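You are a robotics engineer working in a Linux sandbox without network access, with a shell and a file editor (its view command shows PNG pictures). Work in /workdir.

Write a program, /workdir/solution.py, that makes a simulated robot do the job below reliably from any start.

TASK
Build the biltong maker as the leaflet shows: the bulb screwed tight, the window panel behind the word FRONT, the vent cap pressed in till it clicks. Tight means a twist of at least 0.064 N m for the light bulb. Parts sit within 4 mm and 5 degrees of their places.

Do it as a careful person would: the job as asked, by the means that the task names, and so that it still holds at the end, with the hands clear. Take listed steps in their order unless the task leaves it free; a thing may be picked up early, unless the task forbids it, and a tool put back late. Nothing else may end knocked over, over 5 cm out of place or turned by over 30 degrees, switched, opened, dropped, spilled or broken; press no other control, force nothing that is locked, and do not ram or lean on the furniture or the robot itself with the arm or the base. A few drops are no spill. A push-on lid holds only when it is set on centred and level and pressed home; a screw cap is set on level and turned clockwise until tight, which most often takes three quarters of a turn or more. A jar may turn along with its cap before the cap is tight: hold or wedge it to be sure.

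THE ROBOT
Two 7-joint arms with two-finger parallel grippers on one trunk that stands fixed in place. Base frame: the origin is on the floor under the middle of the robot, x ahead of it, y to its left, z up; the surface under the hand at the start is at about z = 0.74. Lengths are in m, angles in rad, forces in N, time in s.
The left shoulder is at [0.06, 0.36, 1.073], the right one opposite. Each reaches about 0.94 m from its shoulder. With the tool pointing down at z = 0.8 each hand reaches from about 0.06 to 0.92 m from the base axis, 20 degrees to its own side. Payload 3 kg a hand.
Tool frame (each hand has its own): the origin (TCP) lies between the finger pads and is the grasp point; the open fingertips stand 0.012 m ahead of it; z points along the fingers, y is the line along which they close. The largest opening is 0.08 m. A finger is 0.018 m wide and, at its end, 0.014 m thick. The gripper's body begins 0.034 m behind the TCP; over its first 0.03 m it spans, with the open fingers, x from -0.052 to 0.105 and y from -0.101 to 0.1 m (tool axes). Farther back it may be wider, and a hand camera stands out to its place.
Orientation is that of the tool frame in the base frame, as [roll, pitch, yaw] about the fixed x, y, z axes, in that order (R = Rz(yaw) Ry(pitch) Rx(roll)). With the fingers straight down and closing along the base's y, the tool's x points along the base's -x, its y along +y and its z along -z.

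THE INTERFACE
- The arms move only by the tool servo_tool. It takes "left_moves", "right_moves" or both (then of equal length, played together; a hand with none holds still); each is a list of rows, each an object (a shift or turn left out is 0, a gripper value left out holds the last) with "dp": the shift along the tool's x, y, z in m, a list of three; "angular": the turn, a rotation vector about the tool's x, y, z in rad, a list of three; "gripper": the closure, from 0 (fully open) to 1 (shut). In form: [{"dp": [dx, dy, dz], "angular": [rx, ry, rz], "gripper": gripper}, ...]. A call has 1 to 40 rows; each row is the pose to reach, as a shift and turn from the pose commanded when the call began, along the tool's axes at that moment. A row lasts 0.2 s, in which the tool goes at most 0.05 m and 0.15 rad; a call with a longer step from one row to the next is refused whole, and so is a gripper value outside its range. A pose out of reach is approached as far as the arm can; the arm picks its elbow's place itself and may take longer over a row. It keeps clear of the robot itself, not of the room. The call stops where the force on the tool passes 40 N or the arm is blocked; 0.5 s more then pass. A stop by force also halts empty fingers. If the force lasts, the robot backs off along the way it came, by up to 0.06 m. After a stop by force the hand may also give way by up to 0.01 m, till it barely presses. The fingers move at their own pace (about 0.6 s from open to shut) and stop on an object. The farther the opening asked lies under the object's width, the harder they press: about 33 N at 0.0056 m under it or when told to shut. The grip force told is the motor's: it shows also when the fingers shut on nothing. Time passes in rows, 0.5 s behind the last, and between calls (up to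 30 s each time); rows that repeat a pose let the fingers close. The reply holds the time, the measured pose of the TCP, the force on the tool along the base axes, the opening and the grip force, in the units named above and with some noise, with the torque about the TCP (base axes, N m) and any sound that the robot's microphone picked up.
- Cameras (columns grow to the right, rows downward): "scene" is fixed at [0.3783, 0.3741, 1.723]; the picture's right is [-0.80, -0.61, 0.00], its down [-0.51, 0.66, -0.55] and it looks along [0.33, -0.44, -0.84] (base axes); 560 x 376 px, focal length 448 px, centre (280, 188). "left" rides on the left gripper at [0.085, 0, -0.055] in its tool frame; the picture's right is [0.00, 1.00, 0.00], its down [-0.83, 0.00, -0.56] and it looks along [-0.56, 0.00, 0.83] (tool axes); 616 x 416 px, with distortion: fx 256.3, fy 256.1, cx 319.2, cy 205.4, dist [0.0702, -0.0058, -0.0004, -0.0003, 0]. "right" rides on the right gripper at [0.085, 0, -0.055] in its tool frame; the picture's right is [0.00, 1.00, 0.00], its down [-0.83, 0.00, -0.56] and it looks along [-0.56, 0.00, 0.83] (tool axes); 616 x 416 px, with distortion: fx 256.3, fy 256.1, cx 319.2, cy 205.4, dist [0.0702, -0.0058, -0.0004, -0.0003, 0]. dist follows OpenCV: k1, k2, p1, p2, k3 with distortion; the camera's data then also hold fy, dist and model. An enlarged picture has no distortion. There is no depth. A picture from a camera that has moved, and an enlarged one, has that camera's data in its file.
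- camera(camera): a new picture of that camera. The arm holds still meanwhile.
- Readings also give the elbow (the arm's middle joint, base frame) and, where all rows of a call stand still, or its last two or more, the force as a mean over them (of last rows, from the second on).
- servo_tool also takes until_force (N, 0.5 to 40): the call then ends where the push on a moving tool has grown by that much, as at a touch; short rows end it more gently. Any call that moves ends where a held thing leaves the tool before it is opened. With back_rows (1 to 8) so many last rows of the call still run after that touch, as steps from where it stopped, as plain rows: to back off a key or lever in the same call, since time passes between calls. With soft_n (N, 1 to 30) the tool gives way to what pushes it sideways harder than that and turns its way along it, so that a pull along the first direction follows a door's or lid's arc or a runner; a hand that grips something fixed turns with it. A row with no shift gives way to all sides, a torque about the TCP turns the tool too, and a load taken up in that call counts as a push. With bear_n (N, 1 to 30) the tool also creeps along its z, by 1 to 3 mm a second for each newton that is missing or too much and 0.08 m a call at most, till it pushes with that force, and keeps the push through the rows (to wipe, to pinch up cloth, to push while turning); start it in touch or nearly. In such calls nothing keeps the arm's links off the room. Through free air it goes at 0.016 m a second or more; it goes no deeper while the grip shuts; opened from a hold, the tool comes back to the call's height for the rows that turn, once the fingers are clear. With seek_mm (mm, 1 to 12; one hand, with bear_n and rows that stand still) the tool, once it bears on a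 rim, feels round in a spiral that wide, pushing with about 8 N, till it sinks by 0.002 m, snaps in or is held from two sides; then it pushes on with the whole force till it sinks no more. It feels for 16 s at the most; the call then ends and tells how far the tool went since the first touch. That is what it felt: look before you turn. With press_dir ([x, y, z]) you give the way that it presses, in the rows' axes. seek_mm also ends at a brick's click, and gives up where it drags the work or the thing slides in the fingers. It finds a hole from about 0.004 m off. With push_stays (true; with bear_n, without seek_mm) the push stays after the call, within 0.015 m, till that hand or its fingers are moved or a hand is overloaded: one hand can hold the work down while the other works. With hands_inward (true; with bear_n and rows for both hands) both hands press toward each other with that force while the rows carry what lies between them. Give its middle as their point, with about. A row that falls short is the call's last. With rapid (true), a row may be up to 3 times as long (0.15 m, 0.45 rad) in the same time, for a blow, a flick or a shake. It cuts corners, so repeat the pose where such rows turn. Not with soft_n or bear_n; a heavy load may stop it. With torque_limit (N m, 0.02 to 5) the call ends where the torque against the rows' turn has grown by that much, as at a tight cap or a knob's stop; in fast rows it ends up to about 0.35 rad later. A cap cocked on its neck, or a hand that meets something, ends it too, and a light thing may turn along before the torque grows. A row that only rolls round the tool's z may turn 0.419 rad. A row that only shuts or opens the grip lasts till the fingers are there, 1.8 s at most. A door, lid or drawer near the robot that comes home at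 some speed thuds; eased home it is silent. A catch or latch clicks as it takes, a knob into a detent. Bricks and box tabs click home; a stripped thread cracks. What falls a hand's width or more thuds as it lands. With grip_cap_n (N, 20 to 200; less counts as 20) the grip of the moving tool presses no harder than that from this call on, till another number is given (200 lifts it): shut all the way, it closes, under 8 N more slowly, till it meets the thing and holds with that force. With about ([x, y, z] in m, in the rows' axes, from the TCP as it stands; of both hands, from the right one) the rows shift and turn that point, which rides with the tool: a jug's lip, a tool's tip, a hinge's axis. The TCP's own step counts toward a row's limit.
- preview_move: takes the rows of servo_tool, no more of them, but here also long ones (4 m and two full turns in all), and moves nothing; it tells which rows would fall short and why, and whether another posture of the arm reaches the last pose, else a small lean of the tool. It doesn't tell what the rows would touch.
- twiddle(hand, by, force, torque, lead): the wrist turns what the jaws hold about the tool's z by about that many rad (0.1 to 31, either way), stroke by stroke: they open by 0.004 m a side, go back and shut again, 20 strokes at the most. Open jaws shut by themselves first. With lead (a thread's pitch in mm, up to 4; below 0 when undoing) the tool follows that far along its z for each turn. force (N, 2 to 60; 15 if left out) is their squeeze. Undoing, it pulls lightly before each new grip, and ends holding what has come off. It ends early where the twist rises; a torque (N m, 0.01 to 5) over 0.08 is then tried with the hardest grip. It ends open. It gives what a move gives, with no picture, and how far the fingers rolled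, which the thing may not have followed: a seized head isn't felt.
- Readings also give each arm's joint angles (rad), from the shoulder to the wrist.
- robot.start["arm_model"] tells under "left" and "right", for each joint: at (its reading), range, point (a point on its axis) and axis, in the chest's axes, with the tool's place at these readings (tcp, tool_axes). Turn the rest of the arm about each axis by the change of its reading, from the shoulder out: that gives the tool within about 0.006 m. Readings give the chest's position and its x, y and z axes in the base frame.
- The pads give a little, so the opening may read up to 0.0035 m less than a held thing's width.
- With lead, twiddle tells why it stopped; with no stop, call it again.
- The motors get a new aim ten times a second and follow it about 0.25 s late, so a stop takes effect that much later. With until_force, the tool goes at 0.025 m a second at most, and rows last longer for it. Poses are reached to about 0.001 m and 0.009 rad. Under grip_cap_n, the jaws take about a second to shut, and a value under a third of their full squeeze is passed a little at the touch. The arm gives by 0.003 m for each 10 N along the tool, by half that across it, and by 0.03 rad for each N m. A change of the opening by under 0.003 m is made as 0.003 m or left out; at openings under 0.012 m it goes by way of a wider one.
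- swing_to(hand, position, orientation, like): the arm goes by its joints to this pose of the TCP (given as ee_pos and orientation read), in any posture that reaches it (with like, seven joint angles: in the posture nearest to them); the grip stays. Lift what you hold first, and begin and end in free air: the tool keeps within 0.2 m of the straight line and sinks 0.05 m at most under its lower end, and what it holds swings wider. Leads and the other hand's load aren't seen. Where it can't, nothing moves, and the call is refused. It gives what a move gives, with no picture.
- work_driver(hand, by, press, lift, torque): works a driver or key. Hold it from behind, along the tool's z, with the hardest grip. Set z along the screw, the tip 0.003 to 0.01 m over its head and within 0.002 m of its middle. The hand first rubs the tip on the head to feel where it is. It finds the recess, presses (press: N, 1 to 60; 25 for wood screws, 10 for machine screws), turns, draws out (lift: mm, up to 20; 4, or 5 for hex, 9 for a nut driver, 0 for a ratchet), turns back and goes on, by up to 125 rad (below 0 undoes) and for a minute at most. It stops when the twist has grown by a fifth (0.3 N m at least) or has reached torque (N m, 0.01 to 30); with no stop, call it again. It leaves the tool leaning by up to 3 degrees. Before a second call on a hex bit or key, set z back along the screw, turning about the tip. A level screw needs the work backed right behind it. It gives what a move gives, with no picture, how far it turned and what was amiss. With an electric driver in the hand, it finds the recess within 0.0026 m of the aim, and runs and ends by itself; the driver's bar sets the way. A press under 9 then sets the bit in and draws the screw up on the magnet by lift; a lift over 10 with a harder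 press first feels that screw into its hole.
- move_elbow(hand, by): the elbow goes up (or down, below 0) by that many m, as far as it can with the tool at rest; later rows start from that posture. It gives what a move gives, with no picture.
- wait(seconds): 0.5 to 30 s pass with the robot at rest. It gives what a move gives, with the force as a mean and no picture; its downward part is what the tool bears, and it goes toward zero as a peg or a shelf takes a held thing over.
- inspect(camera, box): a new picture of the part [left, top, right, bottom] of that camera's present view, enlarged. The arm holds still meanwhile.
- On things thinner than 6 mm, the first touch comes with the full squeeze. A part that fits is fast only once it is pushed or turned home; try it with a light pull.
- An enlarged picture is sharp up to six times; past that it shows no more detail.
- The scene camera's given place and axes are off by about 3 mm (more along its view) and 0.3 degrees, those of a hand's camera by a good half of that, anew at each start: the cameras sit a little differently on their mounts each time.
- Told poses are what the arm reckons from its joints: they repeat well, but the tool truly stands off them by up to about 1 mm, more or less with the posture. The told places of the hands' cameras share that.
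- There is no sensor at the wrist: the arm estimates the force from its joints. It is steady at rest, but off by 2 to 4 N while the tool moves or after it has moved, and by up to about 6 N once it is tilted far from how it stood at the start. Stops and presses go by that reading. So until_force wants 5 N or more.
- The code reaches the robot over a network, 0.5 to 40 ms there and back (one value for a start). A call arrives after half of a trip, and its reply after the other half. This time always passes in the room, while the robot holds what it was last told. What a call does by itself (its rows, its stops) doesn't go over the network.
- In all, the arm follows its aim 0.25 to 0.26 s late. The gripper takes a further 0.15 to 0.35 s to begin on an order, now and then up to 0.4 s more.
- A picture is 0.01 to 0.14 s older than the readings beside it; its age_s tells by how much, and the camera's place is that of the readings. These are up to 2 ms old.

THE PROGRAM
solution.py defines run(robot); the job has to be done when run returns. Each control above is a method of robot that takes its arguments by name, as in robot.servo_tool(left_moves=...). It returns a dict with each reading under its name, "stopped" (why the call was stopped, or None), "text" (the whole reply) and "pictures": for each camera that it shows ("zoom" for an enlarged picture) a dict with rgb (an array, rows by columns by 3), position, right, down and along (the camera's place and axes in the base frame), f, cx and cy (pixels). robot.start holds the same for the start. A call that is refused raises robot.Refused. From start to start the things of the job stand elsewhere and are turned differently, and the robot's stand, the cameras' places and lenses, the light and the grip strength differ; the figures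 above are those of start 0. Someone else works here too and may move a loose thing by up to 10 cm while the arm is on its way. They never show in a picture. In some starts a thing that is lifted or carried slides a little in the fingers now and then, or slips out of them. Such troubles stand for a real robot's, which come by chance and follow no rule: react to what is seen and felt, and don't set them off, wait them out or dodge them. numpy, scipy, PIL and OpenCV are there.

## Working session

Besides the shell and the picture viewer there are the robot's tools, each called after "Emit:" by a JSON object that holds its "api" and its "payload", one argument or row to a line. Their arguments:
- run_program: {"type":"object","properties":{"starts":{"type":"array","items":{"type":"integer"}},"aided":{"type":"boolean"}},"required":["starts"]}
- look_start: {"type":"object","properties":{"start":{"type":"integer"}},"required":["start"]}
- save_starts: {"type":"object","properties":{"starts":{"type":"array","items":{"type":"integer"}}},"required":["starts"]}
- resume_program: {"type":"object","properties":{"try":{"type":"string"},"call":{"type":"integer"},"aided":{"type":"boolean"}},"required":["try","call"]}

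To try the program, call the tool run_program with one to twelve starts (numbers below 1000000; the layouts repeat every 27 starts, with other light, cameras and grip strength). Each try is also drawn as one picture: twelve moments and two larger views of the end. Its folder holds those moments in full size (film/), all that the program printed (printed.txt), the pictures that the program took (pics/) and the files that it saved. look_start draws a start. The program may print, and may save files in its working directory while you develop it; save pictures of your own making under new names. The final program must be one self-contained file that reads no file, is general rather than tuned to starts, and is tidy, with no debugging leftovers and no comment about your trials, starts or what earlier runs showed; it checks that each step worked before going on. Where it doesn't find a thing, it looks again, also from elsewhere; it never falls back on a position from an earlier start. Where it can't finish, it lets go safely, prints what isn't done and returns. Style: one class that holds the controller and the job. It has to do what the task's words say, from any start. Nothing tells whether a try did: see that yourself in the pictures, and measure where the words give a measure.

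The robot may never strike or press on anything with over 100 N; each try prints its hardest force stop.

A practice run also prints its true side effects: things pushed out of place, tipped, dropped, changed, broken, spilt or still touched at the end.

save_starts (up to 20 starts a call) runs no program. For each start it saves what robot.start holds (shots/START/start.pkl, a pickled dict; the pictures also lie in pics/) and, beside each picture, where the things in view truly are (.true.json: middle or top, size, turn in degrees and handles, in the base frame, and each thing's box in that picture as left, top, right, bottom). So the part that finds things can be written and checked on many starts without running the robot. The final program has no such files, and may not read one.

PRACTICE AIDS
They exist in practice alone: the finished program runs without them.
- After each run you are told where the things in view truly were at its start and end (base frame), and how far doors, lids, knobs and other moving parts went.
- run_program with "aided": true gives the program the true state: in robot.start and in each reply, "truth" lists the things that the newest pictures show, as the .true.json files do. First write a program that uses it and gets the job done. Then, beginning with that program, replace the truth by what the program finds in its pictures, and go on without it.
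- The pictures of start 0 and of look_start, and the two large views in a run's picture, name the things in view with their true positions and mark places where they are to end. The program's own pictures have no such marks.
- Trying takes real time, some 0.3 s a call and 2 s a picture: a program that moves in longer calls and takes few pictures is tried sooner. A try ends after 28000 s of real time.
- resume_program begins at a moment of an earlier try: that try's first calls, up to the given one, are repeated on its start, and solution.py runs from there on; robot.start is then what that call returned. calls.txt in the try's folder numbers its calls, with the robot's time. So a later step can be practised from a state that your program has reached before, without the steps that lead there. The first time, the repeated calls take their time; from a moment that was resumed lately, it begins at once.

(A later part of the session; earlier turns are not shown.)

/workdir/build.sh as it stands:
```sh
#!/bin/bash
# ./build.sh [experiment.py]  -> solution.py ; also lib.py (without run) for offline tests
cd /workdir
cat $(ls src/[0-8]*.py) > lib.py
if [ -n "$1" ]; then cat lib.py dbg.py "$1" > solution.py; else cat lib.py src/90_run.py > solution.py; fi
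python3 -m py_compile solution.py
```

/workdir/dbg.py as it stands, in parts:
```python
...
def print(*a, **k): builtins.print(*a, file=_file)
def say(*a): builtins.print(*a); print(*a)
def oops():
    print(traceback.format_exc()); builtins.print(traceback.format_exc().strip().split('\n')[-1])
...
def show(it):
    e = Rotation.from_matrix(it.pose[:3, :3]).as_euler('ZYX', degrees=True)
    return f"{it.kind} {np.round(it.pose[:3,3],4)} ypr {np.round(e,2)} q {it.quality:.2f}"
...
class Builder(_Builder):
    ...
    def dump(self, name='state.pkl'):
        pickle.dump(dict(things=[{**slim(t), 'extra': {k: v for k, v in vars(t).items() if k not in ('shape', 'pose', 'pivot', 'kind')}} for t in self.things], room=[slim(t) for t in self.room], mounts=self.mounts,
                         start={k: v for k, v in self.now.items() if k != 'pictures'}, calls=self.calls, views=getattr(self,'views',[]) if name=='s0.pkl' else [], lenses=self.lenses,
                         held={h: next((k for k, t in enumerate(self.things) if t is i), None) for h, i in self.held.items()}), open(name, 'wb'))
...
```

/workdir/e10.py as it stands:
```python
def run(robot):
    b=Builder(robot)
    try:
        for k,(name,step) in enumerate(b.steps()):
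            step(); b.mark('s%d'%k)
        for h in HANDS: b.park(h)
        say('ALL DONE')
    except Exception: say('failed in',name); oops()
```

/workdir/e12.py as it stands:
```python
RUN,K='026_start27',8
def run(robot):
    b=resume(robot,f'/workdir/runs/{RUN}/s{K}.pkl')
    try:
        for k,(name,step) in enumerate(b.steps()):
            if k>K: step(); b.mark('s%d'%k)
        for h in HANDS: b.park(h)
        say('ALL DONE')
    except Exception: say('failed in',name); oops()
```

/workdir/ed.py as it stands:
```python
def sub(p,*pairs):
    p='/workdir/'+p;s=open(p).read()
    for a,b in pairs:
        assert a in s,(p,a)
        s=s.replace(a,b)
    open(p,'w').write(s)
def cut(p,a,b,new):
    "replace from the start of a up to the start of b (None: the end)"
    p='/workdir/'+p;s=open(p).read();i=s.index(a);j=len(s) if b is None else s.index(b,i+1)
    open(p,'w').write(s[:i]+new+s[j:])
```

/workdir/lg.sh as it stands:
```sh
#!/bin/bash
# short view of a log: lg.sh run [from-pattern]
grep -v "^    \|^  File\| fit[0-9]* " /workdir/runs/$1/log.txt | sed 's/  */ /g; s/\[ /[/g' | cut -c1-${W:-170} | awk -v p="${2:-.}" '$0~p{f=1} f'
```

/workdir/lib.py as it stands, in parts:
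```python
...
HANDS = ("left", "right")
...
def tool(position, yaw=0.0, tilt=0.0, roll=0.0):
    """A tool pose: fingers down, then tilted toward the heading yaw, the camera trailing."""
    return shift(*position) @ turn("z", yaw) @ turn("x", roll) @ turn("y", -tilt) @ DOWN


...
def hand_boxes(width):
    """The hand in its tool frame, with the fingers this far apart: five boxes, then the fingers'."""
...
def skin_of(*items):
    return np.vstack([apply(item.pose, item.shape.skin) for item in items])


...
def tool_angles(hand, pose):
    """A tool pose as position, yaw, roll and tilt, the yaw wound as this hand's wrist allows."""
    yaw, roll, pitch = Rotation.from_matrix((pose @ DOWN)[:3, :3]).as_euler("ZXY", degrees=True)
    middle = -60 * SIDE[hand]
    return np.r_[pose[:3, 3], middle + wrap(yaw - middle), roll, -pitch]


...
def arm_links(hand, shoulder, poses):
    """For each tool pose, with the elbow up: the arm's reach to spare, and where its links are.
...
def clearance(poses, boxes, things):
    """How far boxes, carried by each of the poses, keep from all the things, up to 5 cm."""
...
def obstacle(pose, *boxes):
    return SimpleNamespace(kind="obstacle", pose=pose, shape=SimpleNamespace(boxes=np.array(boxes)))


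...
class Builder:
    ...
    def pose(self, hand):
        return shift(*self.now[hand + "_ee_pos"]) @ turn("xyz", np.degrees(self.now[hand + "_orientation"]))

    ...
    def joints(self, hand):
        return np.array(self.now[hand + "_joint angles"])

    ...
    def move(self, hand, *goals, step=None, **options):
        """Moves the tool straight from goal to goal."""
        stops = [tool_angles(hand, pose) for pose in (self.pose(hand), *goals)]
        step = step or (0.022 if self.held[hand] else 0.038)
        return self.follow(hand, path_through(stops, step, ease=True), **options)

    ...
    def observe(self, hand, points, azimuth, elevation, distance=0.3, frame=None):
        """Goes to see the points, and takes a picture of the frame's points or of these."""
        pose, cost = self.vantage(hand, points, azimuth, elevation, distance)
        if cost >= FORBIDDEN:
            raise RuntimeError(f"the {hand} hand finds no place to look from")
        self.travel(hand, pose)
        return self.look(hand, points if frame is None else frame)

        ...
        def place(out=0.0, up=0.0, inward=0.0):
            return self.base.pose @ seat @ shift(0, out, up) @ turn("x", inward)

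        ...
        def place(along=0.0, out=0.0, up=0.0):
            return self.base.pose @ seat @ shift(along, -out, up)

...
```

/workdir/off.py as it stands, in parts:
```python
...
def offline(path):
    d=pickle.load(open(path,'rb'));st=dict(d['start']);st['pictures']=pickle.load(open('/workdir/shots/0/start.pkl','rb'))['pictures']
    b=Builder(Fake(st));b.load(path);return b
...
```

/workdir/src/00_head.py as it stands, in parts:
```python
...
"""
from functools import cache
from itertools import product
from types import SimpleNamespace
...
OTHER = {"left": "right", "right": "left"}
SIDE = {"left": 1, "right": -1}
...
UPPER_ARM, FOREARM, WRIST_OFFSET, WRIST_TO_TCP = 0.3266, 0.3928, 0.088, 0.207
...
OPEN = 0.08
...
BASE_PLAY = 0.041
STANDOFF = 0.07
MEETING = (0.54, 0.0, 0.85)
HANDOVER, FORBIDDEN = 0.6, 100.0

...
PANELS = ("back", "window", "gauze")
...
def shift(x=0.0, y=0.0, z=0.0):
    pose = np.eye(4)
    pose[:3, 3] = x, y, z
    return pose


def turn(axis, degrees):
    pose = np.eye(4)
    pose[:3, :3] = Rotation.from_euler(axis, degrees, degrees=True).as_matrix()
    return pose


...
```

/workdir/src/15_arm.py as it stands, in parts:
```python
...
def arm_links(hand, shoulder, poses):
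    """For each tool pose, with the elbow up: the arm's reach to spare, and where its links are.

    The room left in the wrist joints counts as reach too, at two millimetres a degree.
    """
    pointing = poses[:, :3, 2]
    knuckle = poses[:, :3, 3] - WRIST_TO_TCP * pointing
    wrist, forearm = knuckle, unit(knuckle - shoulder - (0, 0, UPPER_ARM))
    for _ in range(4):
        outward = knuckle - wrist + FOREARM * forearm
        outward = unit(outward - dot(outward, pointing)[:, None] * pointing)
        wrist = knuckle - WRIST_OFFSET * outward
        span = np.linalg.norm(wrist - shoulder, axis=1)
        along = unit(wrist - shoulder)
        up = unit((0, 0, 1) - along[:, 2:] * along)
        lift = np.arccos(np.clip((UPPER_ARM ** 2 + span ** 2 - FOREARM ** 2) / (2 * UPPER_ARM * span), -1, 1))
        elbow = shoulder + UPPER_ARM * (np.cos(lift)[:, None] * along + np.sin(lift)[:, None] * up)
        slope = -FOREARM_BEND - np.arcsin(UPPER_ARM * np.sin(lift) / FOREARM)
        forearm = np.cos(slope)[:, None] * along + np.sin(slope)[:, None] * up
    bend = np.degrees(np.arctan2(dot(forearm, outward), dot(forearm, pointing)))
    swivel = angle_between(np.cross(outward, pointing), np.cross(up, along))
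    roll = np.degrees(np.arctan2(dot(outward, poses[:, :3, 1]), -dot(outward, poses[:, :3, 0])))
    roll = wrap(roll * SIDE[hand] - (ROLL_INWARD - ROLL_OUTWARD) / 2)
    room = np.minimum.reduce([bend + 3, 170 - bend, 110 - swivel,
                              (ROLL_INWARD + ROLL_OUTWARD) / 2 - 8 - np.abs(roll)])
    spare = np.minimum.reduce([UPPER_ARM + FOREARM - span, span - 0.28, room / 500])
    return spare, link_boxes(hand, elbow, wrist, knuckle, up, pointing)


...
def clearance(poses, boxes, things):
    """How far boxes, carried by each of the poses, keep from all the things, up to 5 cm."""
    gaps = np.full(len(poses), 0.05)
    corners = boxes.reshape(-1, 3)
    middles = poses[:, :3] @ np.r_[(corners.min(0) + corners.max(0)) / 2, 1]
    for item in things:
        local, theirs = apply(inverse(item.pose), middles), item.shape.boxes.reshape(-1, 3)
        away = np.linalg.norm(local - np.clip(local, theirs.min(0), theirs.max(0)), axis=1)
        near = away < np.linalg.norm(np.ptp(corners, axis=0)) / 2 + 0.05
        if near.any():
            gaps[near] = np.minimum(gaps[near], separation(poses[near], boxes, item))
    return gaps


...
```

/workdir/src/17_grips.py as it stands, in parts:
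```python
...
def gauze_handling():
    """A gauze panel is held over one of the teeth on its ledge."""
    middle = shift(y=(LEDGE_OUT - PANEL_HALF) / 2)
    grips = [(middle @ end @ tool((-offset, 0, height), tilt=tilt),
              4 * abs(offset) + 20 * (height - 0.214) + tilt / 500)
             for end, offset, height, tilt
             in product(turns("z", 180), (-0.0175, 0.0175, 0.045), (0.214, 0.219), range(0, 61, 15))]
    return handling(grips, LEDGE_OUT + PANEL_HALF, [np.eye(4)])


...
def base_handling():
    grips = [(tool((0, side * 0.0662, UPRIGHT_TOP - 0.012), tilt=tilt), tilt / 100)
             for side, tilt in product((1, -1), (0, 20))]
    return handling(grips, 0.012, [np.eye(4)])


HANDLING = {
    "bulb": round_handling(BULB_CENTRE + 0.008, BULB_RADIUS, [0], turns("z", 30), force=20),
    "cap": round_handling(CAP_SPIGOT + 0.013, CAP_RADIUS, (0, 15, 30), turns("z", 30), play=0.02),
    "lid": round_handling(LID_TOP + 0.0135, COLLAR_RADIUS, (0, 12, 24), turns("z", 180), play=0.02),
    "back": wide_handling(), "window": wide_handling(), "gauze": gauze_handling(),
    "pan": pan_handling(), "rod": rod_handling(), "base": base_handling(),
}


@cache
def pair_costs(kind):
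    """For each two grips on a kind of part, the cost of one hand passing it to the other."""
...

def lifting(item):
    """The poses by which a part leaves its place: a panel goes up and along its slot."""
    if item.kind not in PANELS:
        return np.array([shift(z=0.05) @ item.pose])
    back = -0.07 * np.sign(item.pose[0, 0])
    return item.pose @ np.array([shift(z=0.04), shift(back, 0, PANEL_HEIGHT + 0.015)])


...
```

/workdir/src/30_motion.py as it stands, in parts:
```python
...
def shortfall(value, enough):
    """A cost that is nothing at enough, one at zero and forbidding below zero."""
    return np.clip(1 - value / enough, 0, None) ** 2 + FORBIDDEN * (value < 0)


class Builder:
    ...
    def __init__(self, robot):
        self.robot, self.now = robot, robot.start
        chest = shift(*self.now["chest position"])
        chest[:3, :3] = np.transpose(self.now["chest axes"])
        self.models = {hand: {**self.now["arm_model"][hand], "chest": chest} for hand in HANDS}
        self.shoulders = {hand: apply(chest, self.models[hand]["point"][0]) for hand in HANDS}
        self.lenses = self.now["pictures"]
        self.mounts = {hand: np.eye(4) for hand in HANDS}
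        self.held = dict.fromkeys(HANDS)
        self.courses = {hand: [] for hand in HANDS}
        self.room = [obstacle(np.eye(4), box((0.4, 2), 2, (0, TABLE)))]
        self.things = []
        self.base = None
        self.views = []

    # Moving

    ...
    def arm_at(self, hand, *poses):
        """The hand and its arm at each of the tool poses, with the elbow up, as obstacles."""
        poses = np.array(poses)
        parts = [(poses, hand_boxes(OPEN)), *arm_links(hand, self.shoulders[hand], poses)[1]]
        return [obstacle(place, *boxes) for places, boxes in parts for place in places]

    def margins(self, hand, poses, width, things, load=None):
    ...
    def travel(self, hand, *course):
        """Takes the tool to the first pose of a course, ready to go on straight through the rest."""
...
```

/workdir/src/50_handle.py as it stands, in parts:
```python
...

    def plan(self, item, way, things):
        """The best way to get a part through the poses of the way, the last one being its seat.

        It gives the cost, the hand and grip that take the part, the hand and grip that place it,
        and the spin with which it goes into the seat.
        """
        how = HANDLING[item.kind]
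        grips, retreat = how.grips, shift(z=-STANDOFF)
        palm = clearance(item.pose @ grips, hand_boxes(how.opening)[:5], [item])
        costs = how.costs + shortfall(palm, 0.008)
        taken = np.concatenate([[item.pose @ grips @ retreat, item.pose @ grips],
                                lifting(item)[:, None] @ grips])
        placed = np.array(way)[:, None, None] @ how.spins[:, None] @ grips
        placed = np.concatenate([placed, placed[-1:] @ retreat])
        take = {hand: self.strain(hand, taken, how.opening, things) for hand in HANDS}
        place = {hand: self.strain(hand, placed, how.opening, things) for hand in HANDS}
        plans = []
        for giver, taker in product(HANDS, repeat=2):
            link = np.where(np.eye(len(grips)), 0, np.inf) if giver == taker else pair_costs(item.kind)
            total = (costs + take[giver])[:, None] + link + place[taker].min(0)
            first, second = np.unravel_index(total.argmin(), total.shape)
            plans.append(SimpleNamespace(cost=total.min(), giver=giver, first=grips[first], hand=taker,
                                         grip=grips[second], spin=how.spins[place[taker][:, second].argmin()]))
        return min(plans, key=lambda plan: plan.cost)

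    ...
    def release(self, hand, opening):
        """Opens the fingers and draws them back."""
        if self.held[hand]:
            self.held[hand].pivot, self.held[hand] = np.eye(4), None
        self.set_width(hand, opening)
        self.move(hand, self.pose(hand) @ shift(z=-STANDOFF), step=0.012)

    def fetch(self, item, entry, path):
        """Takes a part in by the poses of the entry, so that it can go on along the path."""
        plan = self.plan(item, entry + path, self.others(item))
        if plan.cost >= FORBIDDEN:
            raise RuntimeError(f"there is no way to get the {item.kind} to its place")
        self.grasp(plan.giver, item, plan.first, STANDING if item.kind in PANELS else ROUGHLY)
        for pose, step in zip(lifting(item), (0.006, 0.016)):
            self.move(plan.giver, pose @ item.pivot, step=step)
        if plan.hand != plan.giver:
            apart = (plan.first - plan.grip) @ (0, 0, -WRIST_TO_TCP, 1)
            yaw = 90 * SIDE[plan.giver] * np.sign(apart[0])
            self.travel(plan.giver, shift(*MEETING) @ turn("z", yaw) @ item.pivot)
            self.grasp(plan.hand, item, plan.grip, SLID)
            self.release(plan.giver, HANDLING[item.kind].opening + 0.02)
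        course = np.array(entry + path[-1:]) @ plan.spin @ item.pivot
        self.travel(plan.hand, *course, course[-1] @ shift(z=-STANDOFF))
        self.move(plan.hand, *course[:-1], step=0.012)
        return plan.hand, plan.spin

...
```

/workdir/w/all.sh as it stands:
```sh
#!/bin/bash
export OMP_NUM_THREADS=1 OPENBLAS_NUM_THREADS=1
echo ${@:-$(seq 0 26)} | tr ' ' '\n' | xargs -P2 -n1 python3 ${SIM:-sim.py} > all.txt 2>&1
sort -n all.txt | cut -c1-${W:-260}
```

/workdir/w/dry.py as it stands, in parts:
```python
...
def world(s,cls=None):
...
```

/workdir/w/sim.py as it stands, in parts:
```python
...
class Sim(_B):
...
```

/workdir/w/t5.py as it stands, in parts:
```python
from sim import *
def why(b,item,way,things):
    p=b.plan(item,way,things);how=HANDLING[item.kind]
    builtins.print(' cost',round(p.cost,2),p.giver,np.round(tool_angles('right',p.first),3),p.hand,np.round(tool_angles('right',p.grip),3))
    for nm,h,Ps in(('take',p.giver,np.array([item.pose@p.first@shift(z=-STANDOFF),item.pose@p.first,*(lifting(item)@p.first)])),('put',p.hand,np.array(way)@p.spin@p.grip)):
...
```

```bash
cd /workdir && python3 - <<'E'
from ed import *
sub('src/50_handle.py',
("""        grips, retreat = how.grips, shift(z=-STANDOFF)
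""","""        grips = how.grips
"""),
("[[item.pose @ grips @ retreat, item.pose @ grips],","[[item.pose @ grips @ shift(z=-STANDOFF), item.pose @ grips],"),
("placed[-1:] @ retreat])","placed[-1:] @ shift(z=-RETREAT / 2)])"),
("self.move(hand, self.pose(hand) @ shift(z=-STANDOFF), step=0.012)","self.move(hand, self.pose(hand) @ shift(z=-RETREAT), step=0.012)"),
("course[-1] @ shift(z=-STANDOFF))","course[-1] @ shift(z=-RETREAT))"))
sub('src/00_head.py',("STANDOFF = 0.07\n","STANDOFF, RETREAT = 0.07, 0.06\n"))
E
./build.sh e12.py; cd w; ./all.sh
```

```text
 0 [ 0.695 -0.12 ] ok calls 300 swings 14 t 607 cpu 41 {} []
 1 [0.745 0.03 ] ok calls 267 swings 19 t 544 cpu 34 {} []
 2 [ 0.695 -0.12 ] ok calls 298 swings 15 t 602 cpu 56 {} []
 3 [ 0.695 -0.12 ] ok calls 276 swings 12 t 562 cpu 37 {} []
 4 [ 0.719 -0.07 ] ok calls 289 swings 16 t 592 cpu 36 {6: '-17 r.wrist-WRIST@grasp'} []
 5 [ 0.695 -0.12 ] ok calls 275 swings 11 t 554 cpu 45 {} []
 6 [0.769 0.03 ] ok calls 309 swings 22 t 631 cpu 40 {} []
 7 [ 0.775 -0.07 ] ok calls 306 swings 12 t 615 cpu 40 {6: '-22 r.wrist-WRIST@grasp'} []
 8 [ 0.695 -0.02 ] ok calls 261 swings 14 t 528 cpu 37 {} []
 9 [ 0.781 -0.07 ] ok calls 336 swings 25 t 652 cpu 45 {6: '-7 r.wrist-ARM@grasp'} []
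10 [ 0.767 -0.12 ] ok calls 309 swings 13 t 608 cpu 41 {} []
11 [0.765 0.03 ] ok calls 293 swings 19 t 603 cpu 40 {} []
12 [ 0.745 -0.02 ] ok calls 282 swings 12 t 593 cpu 36 {} []
13 [ 0.745 -0.07 ] ok calls 290 swings 8 t 596 cpu 36 {6: '-19 r.wrist-WRIST@grasp'} []
14 [ 0.719 -0.02 ] ok calls 276 swings 19 t 551 cpu 35 {} []
15 [ 0.767 -0.12 ] ok calls 350 swings 26 t 697 cpu 40 {} []
16 [ 0.745 -0.02 ] ok calls 273 swings 2 t 571 cpu 32 {6: '-16 r.wrist-WRIST@grasp'} []
17 [0.695 0.03 ] ok calls 276 swings 15 t 572 cpu 45 {} []
18 [ 0.745 -0.07 ] ok calls 287 swings 6 t 593 cpu 33 {6: '-19 r.wrist-WRIST@grasp'} []
19 [ 0.695 -0.02 ] ok calls 256 swings 13 t 523 cpu 32 {} []
20 [ 0.695 -0.02 ] ok calls 282 swings 18 t 581 cpu 45 {} []
21 [ 0.745 -0.02 ] ok calls 297 swings 22 t 605 cpu 41 {6: '-4 r.wrist-ARM@grasp'} []
22 [0.695 0.03 ] ok calls 284 swings 20 t 594 cpu 43 {} []
23 [ 0.745 -0.02 ] ok calls 277 swings 11 t 570 cpu 34 {6: '-22 l.wrist-WRIST@fetch'} []
24 [ 0.695 -0.12 ] ok calls 278 swings 19 t 561 cpu 36 {} []
25 [ 0.745 -0.02 ] ok calls 263 swings 2 t 561 cpu 36 {} []
26 [ 0.745 -0.12 ] ok calls 305 swings 23 t 610 cpu 40 {} []
```

```bash
cd /workdir && python3 - <<'E'
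from ed import *
cut('src/17_grips.py','@cache','def lifting(','')
sub('src/00_head.py',("from functools import cache\n",""),("MEETING = (0.54, 0.0, 0.85)\n",""))
sub('src/17_grips.py',('''"base": base_handling(),
}
''','''"base": base_handling(),
}
MEETINGS = [shift(0.54, 0, 0.85) @ turn("z", yaw) for yaw in (90, -90)]
'''))
sub('src/30_motion.py',("""        self.views = []
""","""        self.views = []
        self.passes = {}
"""),
('''        poses = np.array(poses)
        parts = [(poses, hand_boxes(OPEN)), *arm_links(hand, self.shoulders[hand], poses)[1]]
        return [obstacle(place, *boxes) for places, boxes in parts for place in places]
''','''        return [obstacle(place, *boxes) for places, boxes in self.limbs(hand, np.array(poses)) for place in places]

    def limbs(self, hand, poses):
        return [(poses, hand_boxes(OPEN)), *arm_links(hand, self.shoulders[hand], poses)[1]]
'''))
sub('src/50_handle.py',
("""    def plan(self,""",'''    def passing_costs(self, kind, giver):
        """For each meeting place and each two grips, the cost of passing a part to the other hand."""
        how, taker = HANDLING[kind], OTHER[giver]
        if kind not in PANELS:
            return np.full((1,) + (len(how.grips),) * 2, np.inf)
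        if (kind, giver) not in self.passes:
            costs = []
            for poses in np.array(MEETINGS)[:, None] @ how.grips:
                limbs = self.limbs(taker, poses)
                gaps = np.array([np.min([clearance(places, boxes, self.arm_at(giver, pose))
                                         for places, boxes in limbs], 0) for pose in poses])
                give, take = (shortfall(arm_links(hand, self.shoulders[hand], poses)[0], 0.04)
                              for hand in (giver, taker))
                costs.append(HANDOVER + give[:, None] + take + how.costs + shortfall(gaps - 0.005, 0.02))
            self.passes[kind, giver] = np.array(costs)
        return self.passes[kind, giver]

    def plan(self,'''),
("""            link = np.where(np.eye(len(grips)), 0, np.inf) if giver == taker else pair_costs(item.kind)
            total = (costs + take[giver])[:, None] + link + place[taker].min(0)
            first, second = np.unravel_index(total.argmin(), total.shape)
            plans.append(SimpleNamespace(cost=total.min(), giver=giver, first=grips[first], hand=taker,
                                         grip=grips[second], spin=how.spins[place[taker][:, second].argmin()]))
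""","""            kept = np.where(np.eye(len(grips)), 0, np.inf)[None]
            link = kept if giver == taker else self.passing_costs(item.kind, giver)
            total = (costs + take[giver])[:, None] + link + place[taker].min(0)
            meeting, first, second = np.unravel_index(total.argmin(), total.shape)
            plans.append(SimpleNamespace(
                cost=total.min(), giver=giver, first=grips[first], meeting=MEETINGS[meeting], hand=taker,
                grip=grips[second], spin=how.spins[place[taker][:, second].argmin()]))
"""),
("""            apart = (plan.first - plan.grip) @ (0, 0, -WRIST_TO_TCP, 1)
            yaw = 90 * SIDE[plan.giver] * np.sign(apart[0])
            self.travel(plan.giver, shift(*MEETING) @ turn("z", yaw) @ item.pivot)
""","""            self.travel(plan.giver, plan.meeting @ item.pivot, plan.meeting @ item.pivot)
"""))
E
./build.sh e12.py; cd w; ./all.sh 0 4 7 9 13 16 18 21 23 26;  python3 sim.py 9 - 4 5 6 7 | grep PLAN
```

```text
 0 [ 0.695 -0.12 ] ok calls 304 swings 17 t 612 cpu 53 {} []
 4 [ 0.719 -0.07 ] ok calls 287 swings 13 t 595 cpu 49 {} []
 7 [ 0.775 -0.07 ] FAIL 6 there is no way to get the gauze to its place calls 143 swings 3 t 268 cpu 27 {} []
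 9 [ 0.781 -0.07 ] FAIL 6 there is no way to get the gauze to its place calls 144 swings 3 t 269 cpu 26 {} []
13 [ 0.745 -0.07 ] FAIL 6 there is no way to get the gauze to its place calls 133 swings 4 t 261 cpu 24 {} []
16 [ 0.745 -0.02 ] ok calls 267 swings 6 t 556 cpu 44 {} []
18 [ 0.745 -0.07 ] ok calls 287 swings 5 t 602 cpu 46 {} ['short 6 right [-9.9  2.6  5.5]mm [0.04 0.15 0.  ]deg']
21 [ 0.745 -0.02 ] ok calls 252 swings 5 t 538 cpu 43 {} []
23 [ 0.745 -0.02 ] ok calls 264 swings 10 t 544 cpu 45 {} []
26 [ 0.745 -0.12 ] ok calls 299 swings 26 t 593 cpu 47 {} []
    PLAN back 1.76 left [-1, 0, 219, 0, 0, 15] right [95, 0, 219, 180, 0, 45]
    PLAN window 0.11 left [-1, 0, 219, 0, 0, 15] left [-1, 0, 219, 0, 0, 15]
    PLAN gauze 103.07 left [-45, 6, 219, 0, 0, 45] right [45, 5, 214, 180, 0, 0]
```

```bash
cd /workdir/w && cat > t6.py <<'E'
from sim import *
b=world(9,Sim);P=builtins.print
mid=shift(y=0.0055)
for t1,t2 in((45,0),(30,0),(30,15)):
  A=mid@tool((-.045,0,.219),tilt=t1);B=mid@turn('z',180)@tool((-.045,0,.214),tilt=t2)
  P('tilts',t1,t2)
  for x,y in((.54,0),(.62,0),(.54,-.1),(.54,.1)):
    out=[]
    for yaw in range(-150,-29,15):
        M=shift(x,y,.85)@turn('z',yaw);O=b.arm_at('left',M@A)
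        g=[min(clearance(p,bx,[o])[0] for o in O) for p,bx in b.limbs('right',(M@B)[None])]
        s=min(arm_links(h,b.shoulders[h],(M@G)[None])[0][0] for h,G in(('left',A),('right',B)))
        out.append(f'{yaw}:{min(g)*1e3:.0f}/{s*1e3:.0f}')
    P('  ',x,y,*out)
E
python3 t6.py
```

```text
tilts 45 0
   0.54 0 -150:-4/68 -135:8/113 -120:14/128 -105:22/116 -90:4/104 -75:-4/74 -60:-11/41 -45:-17/9 -30:-1/4
   0.62 0 -150:-3/-1 -135:12/43 -120:17/91 -105:23/121 -90:1/110 -75:-7/83 -60:-14/52 -45:-26/20 -30:7/1
   0.54 -0.1 -150:13/31 -135:17/79 -120:21/124 -105:13/113 -90:2/91 -75:-7/60 -60:-13/28 -45:1/0 -30:-20/21
   0.54 0.1 -150:-26/94 -135:-1/135 -120:4/135 -105:14/123 -90:16/110 -75:-4/92 -60:-9/60 -45:-15/26 -30:3/-5
tilts 30 0
   0.54 0 -150:-43/92 -135:-38/127 -120:-28/128 -105:-14/123 -90:-22/102 -75:-32/80 -60:-17/60 -45:-28/45 -30:-30/44
   0.62 0 -150:-45/23 -135:-37/58 -120:-28/95 -105:-22/134 -90:-30/112 -75:-38/89 -60:-30/68 -45:-34/52 -30:-46/47
   0.54 -0.1 -150:-37/49 -135:-29/86 -120:-21/125 -105:-16/118 -90:-28/95 -75:-23/73 -60:-16/55 -45:-34/47 -30:-39/52
   0.54 0.1 -150:-56/123 -135:-47/135 -120:-37/135 -105:-27/133 -90:-23/113 -75:-30/91 -60:-28/70 -45:-14/52 -30:-32/42
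tilts 30 15
   0.54 0 -150:-3/86 -135:12/86 -120:21/91 -105:18/100 -90:6/102 -75:2/80 -60:9/60 -45:8/45 -30:5/44
   0.62 0 -150:-9/23 -135:11/58 -120:22/95 -105:13/108 -90:2/112 -75:-2/89 -60:-1/68 -45:5/52 -30:-12/47
   0.54 -0.1 -150:10/49 -135:20/86 -120:26/94 -105:11/103 -90:0/95 -75:-0/73 -60:10/55 -45:0/47 -30:-5/52
   0.54 0.1 -150:-19/92 -135:0/91 -120:13/94 -105:23/101 -90:10/111 -75:0/91 -60:2/70 -45:12/52 -30:6/42
```

```bash
cd /workdir && python3 - <<'E'
from ed import *
sub('src/17_grips.py',("for yaw in (90, -90)]","for yaw in (-110, -70, 70, 110)]"))
cut('src/50_handle.py','    def passing_costs(','    def plan(','''    def passing_costs(self, kind, giver):
        """For each meeting place and each two grips, the cost of passing a panel to the other hand."""
        how = HANDLING[kind]
        if id(how) not in self.passes:
            costs = []
            for poses in np.array(MEETINGS)[:, None] @ how.grips:
                limbs = self.limbs("right", poses)
                gaps = np.array([np.min([clearance(places, boxes, self.arm_at("left", pose))
                                         for places, boxes in limbs], 0) for pose in poses])
                left, right = (shortfall(arm_links(hand, self.shoulders[hand], poses)[0], 0.04)
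                               for hand in HANDS)
                costs.append(left[:, None] + right + shortfall(gaps - 0.005, 0.02))
            self.passes[id(how)] = np.array(costs)
        costs = self.passes[id(how)]
        return HANDOVER + how.costs + (costs if giver == "left" else costs.transpose(0, 2, 1))

''')
sub('src/50_handle.py',
("""        for giver, taker in product(HANDS, repeat=2):
            kept = np.where(np.eye(len(grips)), 0, np.inf)[None]
            link = kept if giver == taker else self.passing_costs(item.kind, giver)
""","""        for giver, taker in (*zip(HANDS, HANDS), *OTHER.items()):
            if giver == taker:
                link = np.where(np.eye(len(grips)), 0, np.inf)[None]
            elif item.kind in PANELS and min(plan.cost for plan in plans) > HANDOVER:
                link = self.passing_costs(item.kind, giver)
            else:
                break
"""))
sub('src/15_arm.py',("""        near = away < np.linalg.norm(np.ptp(corners, axis=0)) / 2 + 0.05
""","""        near = away < np.linalg.norm(np.ptp(corners, axis=0)) / 2 + gaps
"""))
E
./build.sh e12.py; cd w; ./all.sh 0 4 7 9 13 16 18 21 23 26
```

```text
 0 [ 0.695 -0.12 ] ok calls 298 swings 12 t 607 cpu 45 {} []
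 4 [ 0.719 -0.07 ] ok calls 286 swings 12 t 594 cpu 42 {} []
 7 [ 0.775 -0.07 ] ok calls 308 swings 13 t 623 cpu 43 {} []
 9 [ 0.781 -0.07 ] ok calls 318 swings 17 t 631 cpu 43 {} []
13 [ 0.745 -0.07 ] FAIL 6 there is no way to get the gauze to its place calls 132 swings 3 t 260 cpu 20 {} []
16 [ 0.745 -0.02 ] ok calls 275 swings 4 t 577 cpu 38 {} []
18 [ 0.745 -0.07 ] ok calls 291 swings 8 t 609 cpu 39 {} []
21 [ 0.745 -0.02 ] ok calls 288 swings 22 t 600 cpu 42 {} []
23 [ 0.745 -0.02 ] ok calls 263 swings 9 t 543 cpu 39 {} []
26 [ 0.745 -0.12 ] ok calls 307 swings 24 t 618 cpu 42 {} []
```

```bash
cd /workdir/w && python3 t5.py 13 6; python3 sim.py 13 - 4 5 6 | grep PLAN; python3 - <<'E'
from sim import *
b=world(13,Sim)
for t in b.things: builtins.print(show(t))
E
```

```text
13 [ 0.745 -0.07 ] ok calls 132 swings 3 t 260 cpu 17 {} []
 cost 102.36 left [-0.045  0.006  0.219  0.     0.    45.   ] right [  0.045   0.005   0.214 180.      0.     -0.   ]
    take left [[-1, -1, 1, 45], [50, 8, 36, 50], [50, 50, 50, 50]] [  0.69   0.17   1.22 -12.    -1.7   45.  ]
    put right [[54, 52, 54, 54, 54, 42, 43, 46, 46, 46], [50, 46, 43, 43, 43, 42, 32, 18, 16, 13], [23, 9, 9, 9, 9, 9, 9, 8, 8, 8]] [  0.79  -0.17   0.97 180.     0.    -0.  ]
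    PLAN back 1.01 left [-50, 0, 219, 0, 0, 15] right [50, 0, 219, 180, 0, 45]
    PLAN window 0.08 left [-1, 0, 219, 0, 0, 15] left [-1, 0, 219, 0, 0, 15]
    PLAN gauze 102.36 left [-45, 6, 219, 0, 0, 45] right [45, 5, 214, 180, 0, 0]
base [ 0.745 -0.07   0.74 ] ypr [0. 0. 0.] q 0.00
lid [ 0.801 -0.385  0.74 ] ypr [-27.   0.   0.] q 0.00
pan [ 0.58  -0.377  0.74 ] ypr [-5.  0.  0.] q 0.00
bulb [0.551 0.147 0.744] ypr [-9.  0.  0.] q 0.00
cap [ 0.585 -0.223  0.74 ] ypr [-16.   0.   0.] q 0.00
rest [ 0.583 -0.057  0.74 ] ypr [-9.  0.  0.] q 0.00
rod [ 0.619 -0.062  0.76 ] ypr [-9.  0.  0.] q 0.00
rod [ 0.584 -0.057  0.76 ] ypr [-9.  0.  0.] q 0.00
rod [ 0.549 -0.052  0.76 ] ypr [-9.  0.  0.] q 0.00
holder [0.8141 0.2073 0.74  ] ypr [-12.   0.   0.] q 0.00
gauze [0.7978 0.131  0.748 ] ypr [-12.    0.   -1.7] q 0.00
window [0.8086 0.1818 0.748 ] ypr [-12.    0.   -1.7] q 0.00
gauze [0.8195 0.2327 0.748 ] ypr [-12.    0.   -1.7] q 0.00
back [0.8303 0.2836 0.748 ] ypr [-12.    0.   -1.7] q 0.00
```

```bash
cd /workdir && python3 - <<'E'
from ed import *
sub('src/15_arm.py',("[bend + 3, 170 - bend,","[bend + 11 - np.minimum(swivel, 45) / 4, 170 - bend,"))
E
./build.sh e12.py; cd w; ./all.sh 13 7
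```

```text
 7 [ 0.775 -0.07 ] FAIL 6 there is no way to get the gauze to its place calls 144 swings 4 t 270 cpu 22 {} []
13 [ 0.745 -0.07 ] FAIL 6 there is no way to get the gauze to its place calls 131 swings 3 t 255 cpu 20 {} []
```

```bash
cd /workdir && sed -i "s/^RUN,K=.*/RUN,K='028_start27',10/" e12.py && python3 - <<'E'
from ed import *
sub('e12.py',("except Exception: say('failed in',name); oops()","except Exception: say('failed in',name); oops(); b.dump('fail.pkl')"))
sub('e10.py',("except Exception: say('failed in',name); oops()","except Exception: say('failed in',name); oops(); b.dump('fail.pkl')"))
E
./build.sh e12.py
```

```text
(no output)
```

Emit:
{"api": "resume_program", "payload": {
  "try": "028_start27",
  "call": 285,
  "aided": true
}}

```text
start 27: the program ran to its end; ended at 758 s after 12 calls; force stops 0; side effects: bd lid is still touched; picture: runs/029_start27/film.png
truly, at the start (base frame, m): back panel middle [0.799, 0.269, 0.866], turned -7.0 degrees; window panel middle [0.787, 0.166, 0.866], turned -7.0 degrees; gauze panel middle [0.794, 0.223, 0.865], turned -7.0 degrees; gauze panel middle [0.782, 0.12, 0.865], turned -7.0 degrees; drip pan middle [0.536, -0.468, 0.749], turned -83.0 degrees; hanging rod middle [0.489, -0.103, 0.76], turned -97.0 degrees; hanging rod middle [0.523, -0.107, 0.76], turned -97.0 degrees; hanging rod middle [0.558, -0.112, 0.76], turned -97.0 degrees; vented lid middle [0.708, -0.428, 0.758], turned -87.0 degrees; light bulb middle [0.594, 0.094, 0.78], turned -79.0 degrees; vent cap middle [0.551, -0.305, 0.752], turned -87.0 degrees; bulb stand middle [0.594, 0.094, 0.752], turned -79.0 degrees; panel holder middle [0.79, 0.188, 0.758], turned -97.0 degrees; grooved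 base middle [0.695, -0.12, 0.804], turned -90.0 degrees; rod rest middle [0.523, -0.107, 0.75], turned -97.0 degrees
truly, at the end (base frame, m): back panel middle [0.763, -0.118, 0.869], turned -90.0 degrees; window panel middle [0.628, -0.12, 0.869], turned -90.0 degrees; gauze panel middle [0.695, -0.017, 0.87], turned -180.0 degrees; gauze panel middle [0.695, -0.222, 0.87], turned 0.0 degrees; drip pan middle [0.696, -0.118, 0.867], turned -90.0 degrees; hanging rod middle [0.73, -0.118, 0.971], turned -90.0 degrees; vented lid middle [0.695, -0.119, 1.046], turned -89.0 degrees; light bulb middle [0.696, -0.119, 0.815], turned -77.0 degrees; vent cap middle [0.551, -0.305, 0.752], turned -87.0 degrees; rod rest middle [0.524, -0.108, 0.75], turned -97.0 degrees; grooved base middle [0.696, -0.119, 0.804], turned -90.0 degrees; bulb stand middle [0.594, 0.094, 0.752], turned -79.0 degrees; leaflet middle [0.981, -0.335, 0.873], turned -96.0 degrees; panel holder middle [0.789, 0.19, 0.758], turned -96.0 degrees
failed in the lid
RuntimeError: the left elbow finds no clear way
```

```bash
cd /workdir/w && cat > t7.py <<'E'
from sim import *
def state(path):
    o=offline(path);b=Sim(o.robot)
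    for k in('things','room','base','held','mounts'): setattr(b,k,getattr(o,k))
    b.log=True;return b
if __name__=='__main__':
    b=state('/workdir/runs/029_start27/fail.pkl');b.courses['right']=[b.pose('right')]
    builtins.print(np.round(tool_angles('left',b.pose('left')),2),b.joints('left'))
    item=b.held['right']
    b.observe('left',skin_of(item),-60,5,0.2+0.036*.6)
E
python3 t7.py 2>&1 | cut -c1-200 | tail -22; ../lg.sh 029_start27 | tail -8
```

```text
[  0.51  -0.07   1.03 -14.69  -0.48  64.92] [-0.534  0.555  1.463  2.274 -2.15   0.965  2.072]
    vantage cost 0.52
    go left [  0.51  -0.07   1.03 -14.69  -0.48  64.92] -> [  0.6    0.05   1.1  -60.     0.    53.  ]
      route lack 0.002 [[0.54, 0.05, 1.29, -60.0, 0.0, 53.0]] [-45 -35 -21  -7  31  69  60  54  50] [50 50 27 17 21 21 28 40 50] [50 50 50 29 44 50 50 50 50]
      best_swing left 16 [0.182 0.161] [-0.53  0.56  1.46  2.27 -2.15  0.96  2.07] miss 0.0 [  0.54   0.05   1.29 -60.     0.    53.  ]
      best_swing left 9 [0.124 0.108] [-0.53  0.56  1.46  2.27 -2.15  0.96  2.07] miss 0.0 [  0.53  -0.01   1.16 -37.34  -0.24  58.96]
      best_swing left 5 [0.067 0.052] [-0.53  0.56  1.46  2.27 -2.15  0.96  2.07] miss 0.0 [  0.52  -0.04   1.1  -26.02  -0.36  61.94]
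Traceback (most recent call last):
  File "/workdir/w/t7.py", line 10, in <module>
    b.observe('left',skin_of(item),-60,5,0.2+0.036*.6)
    ~~~~~~~~~^^^^^^^^^^^^^^^^^^^^^^^^^^^^^^^^^^^^^^^^^
  File "sol", line 1187, in observe
  File "sol", line 1064, in travel
  File "/workdir/w/sim.py", line 57, in go
    super().go(hand,goal,things);sw=swivel_of(s.models[hand],s.joints(hand));s.say('   sw',round(sw),np.round(s.joints(hand),2),'cpu',round(time.process_time()-t,1))
    ~~~~~~~~~~^^^^^^^^^^^^^^^^^^
  File "sol", line 1083, in go
  File "sol", line 1093, in advance
  File "sol", line 1093, in advance
  File "sol", line 1096, in advance
RuntimeError: the left elbow finds no clear way
PLAN lid cost 0.00 right [0, 0, 32, 0, 0, 0] spin 0 cpu 0.4
 [287] t=738 go right [0.71 -0.43 0.84 3.26 -0. 0.01] elbow y -0.36 sw -5 cpu 0.3
 [295] t=757 go right [0.69 -0.12 1.06 0.47 0.02 0.01] elbow y -0.29 sw -0 cpu 0.5
 route lack left 0.0024 [0.51 -0.07 1.03 -14.69 -0.48 64.92] -> [0.6 0.05 1.1 -60. 0. 53. ]
failed in the lid
Traceback (most recent call last):
RuntimeError: the left elbow finds no clear way
```

```bash
cd /workdir && python3 - <<'E'
from ed import *
sub('src/15_arm.py',("[bend + 11 - np.minimum(swivel, 45) / 4, 170 - bend,","[bend + 9, 170 - bend,"))
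sub('src/17_grips.py',("(0.214, 0.219), range(0, 61, 15))]","(0.214, 0.219), (0, 8, 15, 30, 38, 45))]"))
E
./build.sh e12.py; cd w; ./all.sh
```

```text
 0 [ 0.695 -0.12 ] ok calls 293 swings 14 t 593 cpu 42 {} []
 1 [0.745 0.03 ] ok calls 267 swings 19 t 544 cpu 38 {} []
 2 [ 0.695 -0.12 ] ok calls 298 swings 14 t 605 cpu 56 {} []
 3 [ 0.695 -0.12 ] ok calls 276 swings 14 t 561 cpu 37 {} []
 4 [ 0.719 -0.07 ] ok calls 287 swings 12 t 594 cpu 38 {} []
 5 [ 0.695 -0.12 ] ok calls 275 swings 17 t 560 cpu 47 {} []
 6 [0.769 0.03 ] ok calls 308 swings 22 t 629 cpu 39 {} []
 7 [ 0.775 -0.07 ] ok calls 310 swings 16 t 626 cpu 39 {} []
 8 [ 0.695 -0.02 ] ok calls 259 swings 11 t 524 cpu 34 {} []
 9 [ 0.781 -0.07 ] ok calls 319 swings 18 t 633 cpu 43 {} []
10 [ 0.767 -0.12 ] ok calls 317 swings 17 t 620 cpu 46 {} []
11 [0.765 0.03 ] ok calls 293 swings 19 t 603 cpu 44 {} []
12 [ 0.745 -0.02 ] ok calls 288 swings 14 t 606 cpu 41 {} []
13 [ 0.745 -0.07 ] ok calls 292 swings 10 t 597 cpu 43 {} []
14 [ 0.719 -0.02 ] ok calls 273 swings 17 t 541 cpu 39 {} []
15 [ 0.767 -0.12 ] ok calls 334 swings 15 t 683 cpu 47 {} []
16 [ 0.745 -0.02 ] ok calls 281 swings 10 t 587 cpu 42 {} []
17 [0.695 0.03 ] ok calls 269 swings 9 t 555 cpu 42 {} []
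18 [ 0.745 -0.07 ] ok calls 287 swings 5 t 600 cpu 39 {} []
19 [ 0.695 -0.02 ] ok calls 262 swings 14 t 535 cpu 36 {} []
20 [ 0.695 -0.02 ] ok calls 280 swings 18 t 566 cpu 47 {} []
21 [ 0.745 -0.02 ] ok calls 299 swings 33 t 616 cpu 40 {} []
22 [0.695 0.03 ] ok calls 282 swings 17 t 585 cpu 43 {} []
23 [ 0.745 -0.02 ] ok calls 281 swings 13 t 579 cpu 39 {} []
24 [ 0.695 -0.12 ] ok calls 278 swings 18 t 562 cpu 34 {} []
25 [ 0.745 -0.02 ] ok calls 270 swings 7 t 573 cpu 38 {} []
26 [ 0.745 -0.12 ] ok calls 310 swings 26 t 622 cpu 41 {} []
```

```bash
cd /workdir && ./build.sh e10.py
```

```text
(no output)
```

Emit:
{"api": "run_program", "payload": {
  "starts": [27,40],
  "aided": true
}}

```text
start 27: the program ran to its end; ended at 610 s after 241 calls; force stops 0; side effects: none; picture: runs/030_start27/film.png
truly, at the start (base frame, m): back panel middle [0.799, 0.269, 0.866], turned -7.0 degrees; window panel middle [0.787, 0.166, 0.866], turned -7.0 degrees; gauze panel middle [0.794, 0.223, 0.865], turned -7.0 degrees; gauze panel middle [0.782, 0.12, 0.865], turned -7.0 degrees; drip pan middle [0.536, -0.468, 0.749], turned -83.0 degrees; hanging rod middle [0.489, -0.103, 0.76], turned -97.0 degrees; hanging rod middle [0.523, -0.107, 0.76], turned -97.0 degrees; hanging rod middle [0.558, -0.112, 0.76], turned -97.0 degrees; vented lid middle [0.708, -0.428, 0.758], turned -87.0 degrees; light bulb middle [0.594, 0.094, 0.78], turned -79.0 degrees; vent cap middle [0.551, -0.305, 0.752], turned -87.0 degrees; bulb stand middle [0.594, 0.094, 0.752], turned -79.0 degrees; panel holder middle [0.79, 0.188, 0.758], turned -97.0 degrees; grooved base middle [0.695, -0.12, 0.804], turned -90.0 degrees; rod rest middle [0.523, -0.107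, 0.75], turned -97.0 degrees
truly, at the end (base frame, m): back panel middle [0.763, -0.12, 0.869], turned -90.0 degrees; window panel middle [0.628, -0.12, 0.869], turned -90.0 degrees; gauze panel middle [0.694, -0.018, 0.869], turned -180.0 degrees; gauze panel middle [0.694, -0.219, 0.869], turned 0.0 degrees; drip pan middle [0.696, -0.12, 0.867], turned 90.0 degrees; hanging rod middle [0.52, 0.141, 0.746], turned -90.0 degrees; hanging rod middle [0.6, -0.62, 0.746], turned 179.0 degrees; vented lid middle [0.708, -0.428, 0.758], turned -87.0 degrees; light bulb middle [0.695, -0.12, 0.815], turned -78.0 degrees; vent cap middle [0.551, -0.305, 0.752], turned -87.0 degrees
failed in the first rod
RuntimeError: the rod slipped out of the fingers

start 40: the program ran to its end; ended at 808 s after 335 calls; force stops 0; side effects: none; picture: runs/030_start40/film.png
truly, at the start (base frame, m): back panel middle [0.831, 0.286, 0.866], turned -12.0 degrees; window panel middle [0.81, 0.185, 0.866], turned -12.0 degrees; gauze panel middle [0.822, 0.241, 0.865], turned -12.0 degrees; gauze panel middle [0.801, 0.139, 0.865], turned -12.0 degrees; drip pan middle [0.58, -0.377, 0.749], turned -95.0 degrees; hanging rod middle [0.549, -0.052, 0.76], turned -99.0 degrees; hanging rod middle [0.584, -0.057, 0.76], turned -99.0 degrees; hanging rod middle [0.619, -0.063, 0.76], turned -99.0 degrees; vented lid middle [0.8, -0.386, 0.758], turned -117.0 degrees; light bulb middle [0.551, 0.147, 0.78], turned -99.0 degrees; vent cap middle [0.584, -0.223, 0.752], turned -106.0 degrees; bulb stand middle [0.551, 0.147, 0.752], turned -99.0 degrees; panel holder middle [0.815, 0.207, 0.758], turned -102.0 degrees; grooved base middle [0.745, -0.07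, 0.804], turned -90.0 degrees; rod rest middle [0.583, -0.057, 0.75], turned -99.0 degrees
truly, at the end (base frame, m): back panel middle [0.813, -0.07, 0.869], turned -90.0 degrees; window panel middle [0.678, -0.07, 0.869], turned -90.0 degrees; gauze panel middle [0.744, 0.032, 0.869], turned -180.0 degrees; gauze panel middle [0.745, -0.172, 0.869], turned 0.0 degrees; drip pan middle [0.745, -0.069, 0.867], turned -90.0 degrees; hanging rod middle [0.745, -0.069, 0.971], turned -90.0 degrees; hanging rod middle [0.71, -0.069, 0.971], turned -90.0 degrees; hanging rod middle [0.779, -0.071, 0.971], turned -90.0 degrees; vented lid middle [0.746, -0.069, 0.995], turned -90.0 degrees; light bulb middle [0.745, -0.07, 0.815], turned -98.0 degrees; vent cap middle [0.746, -0.069, 1.015], turned -105.0 degrees
ALL DONE
```

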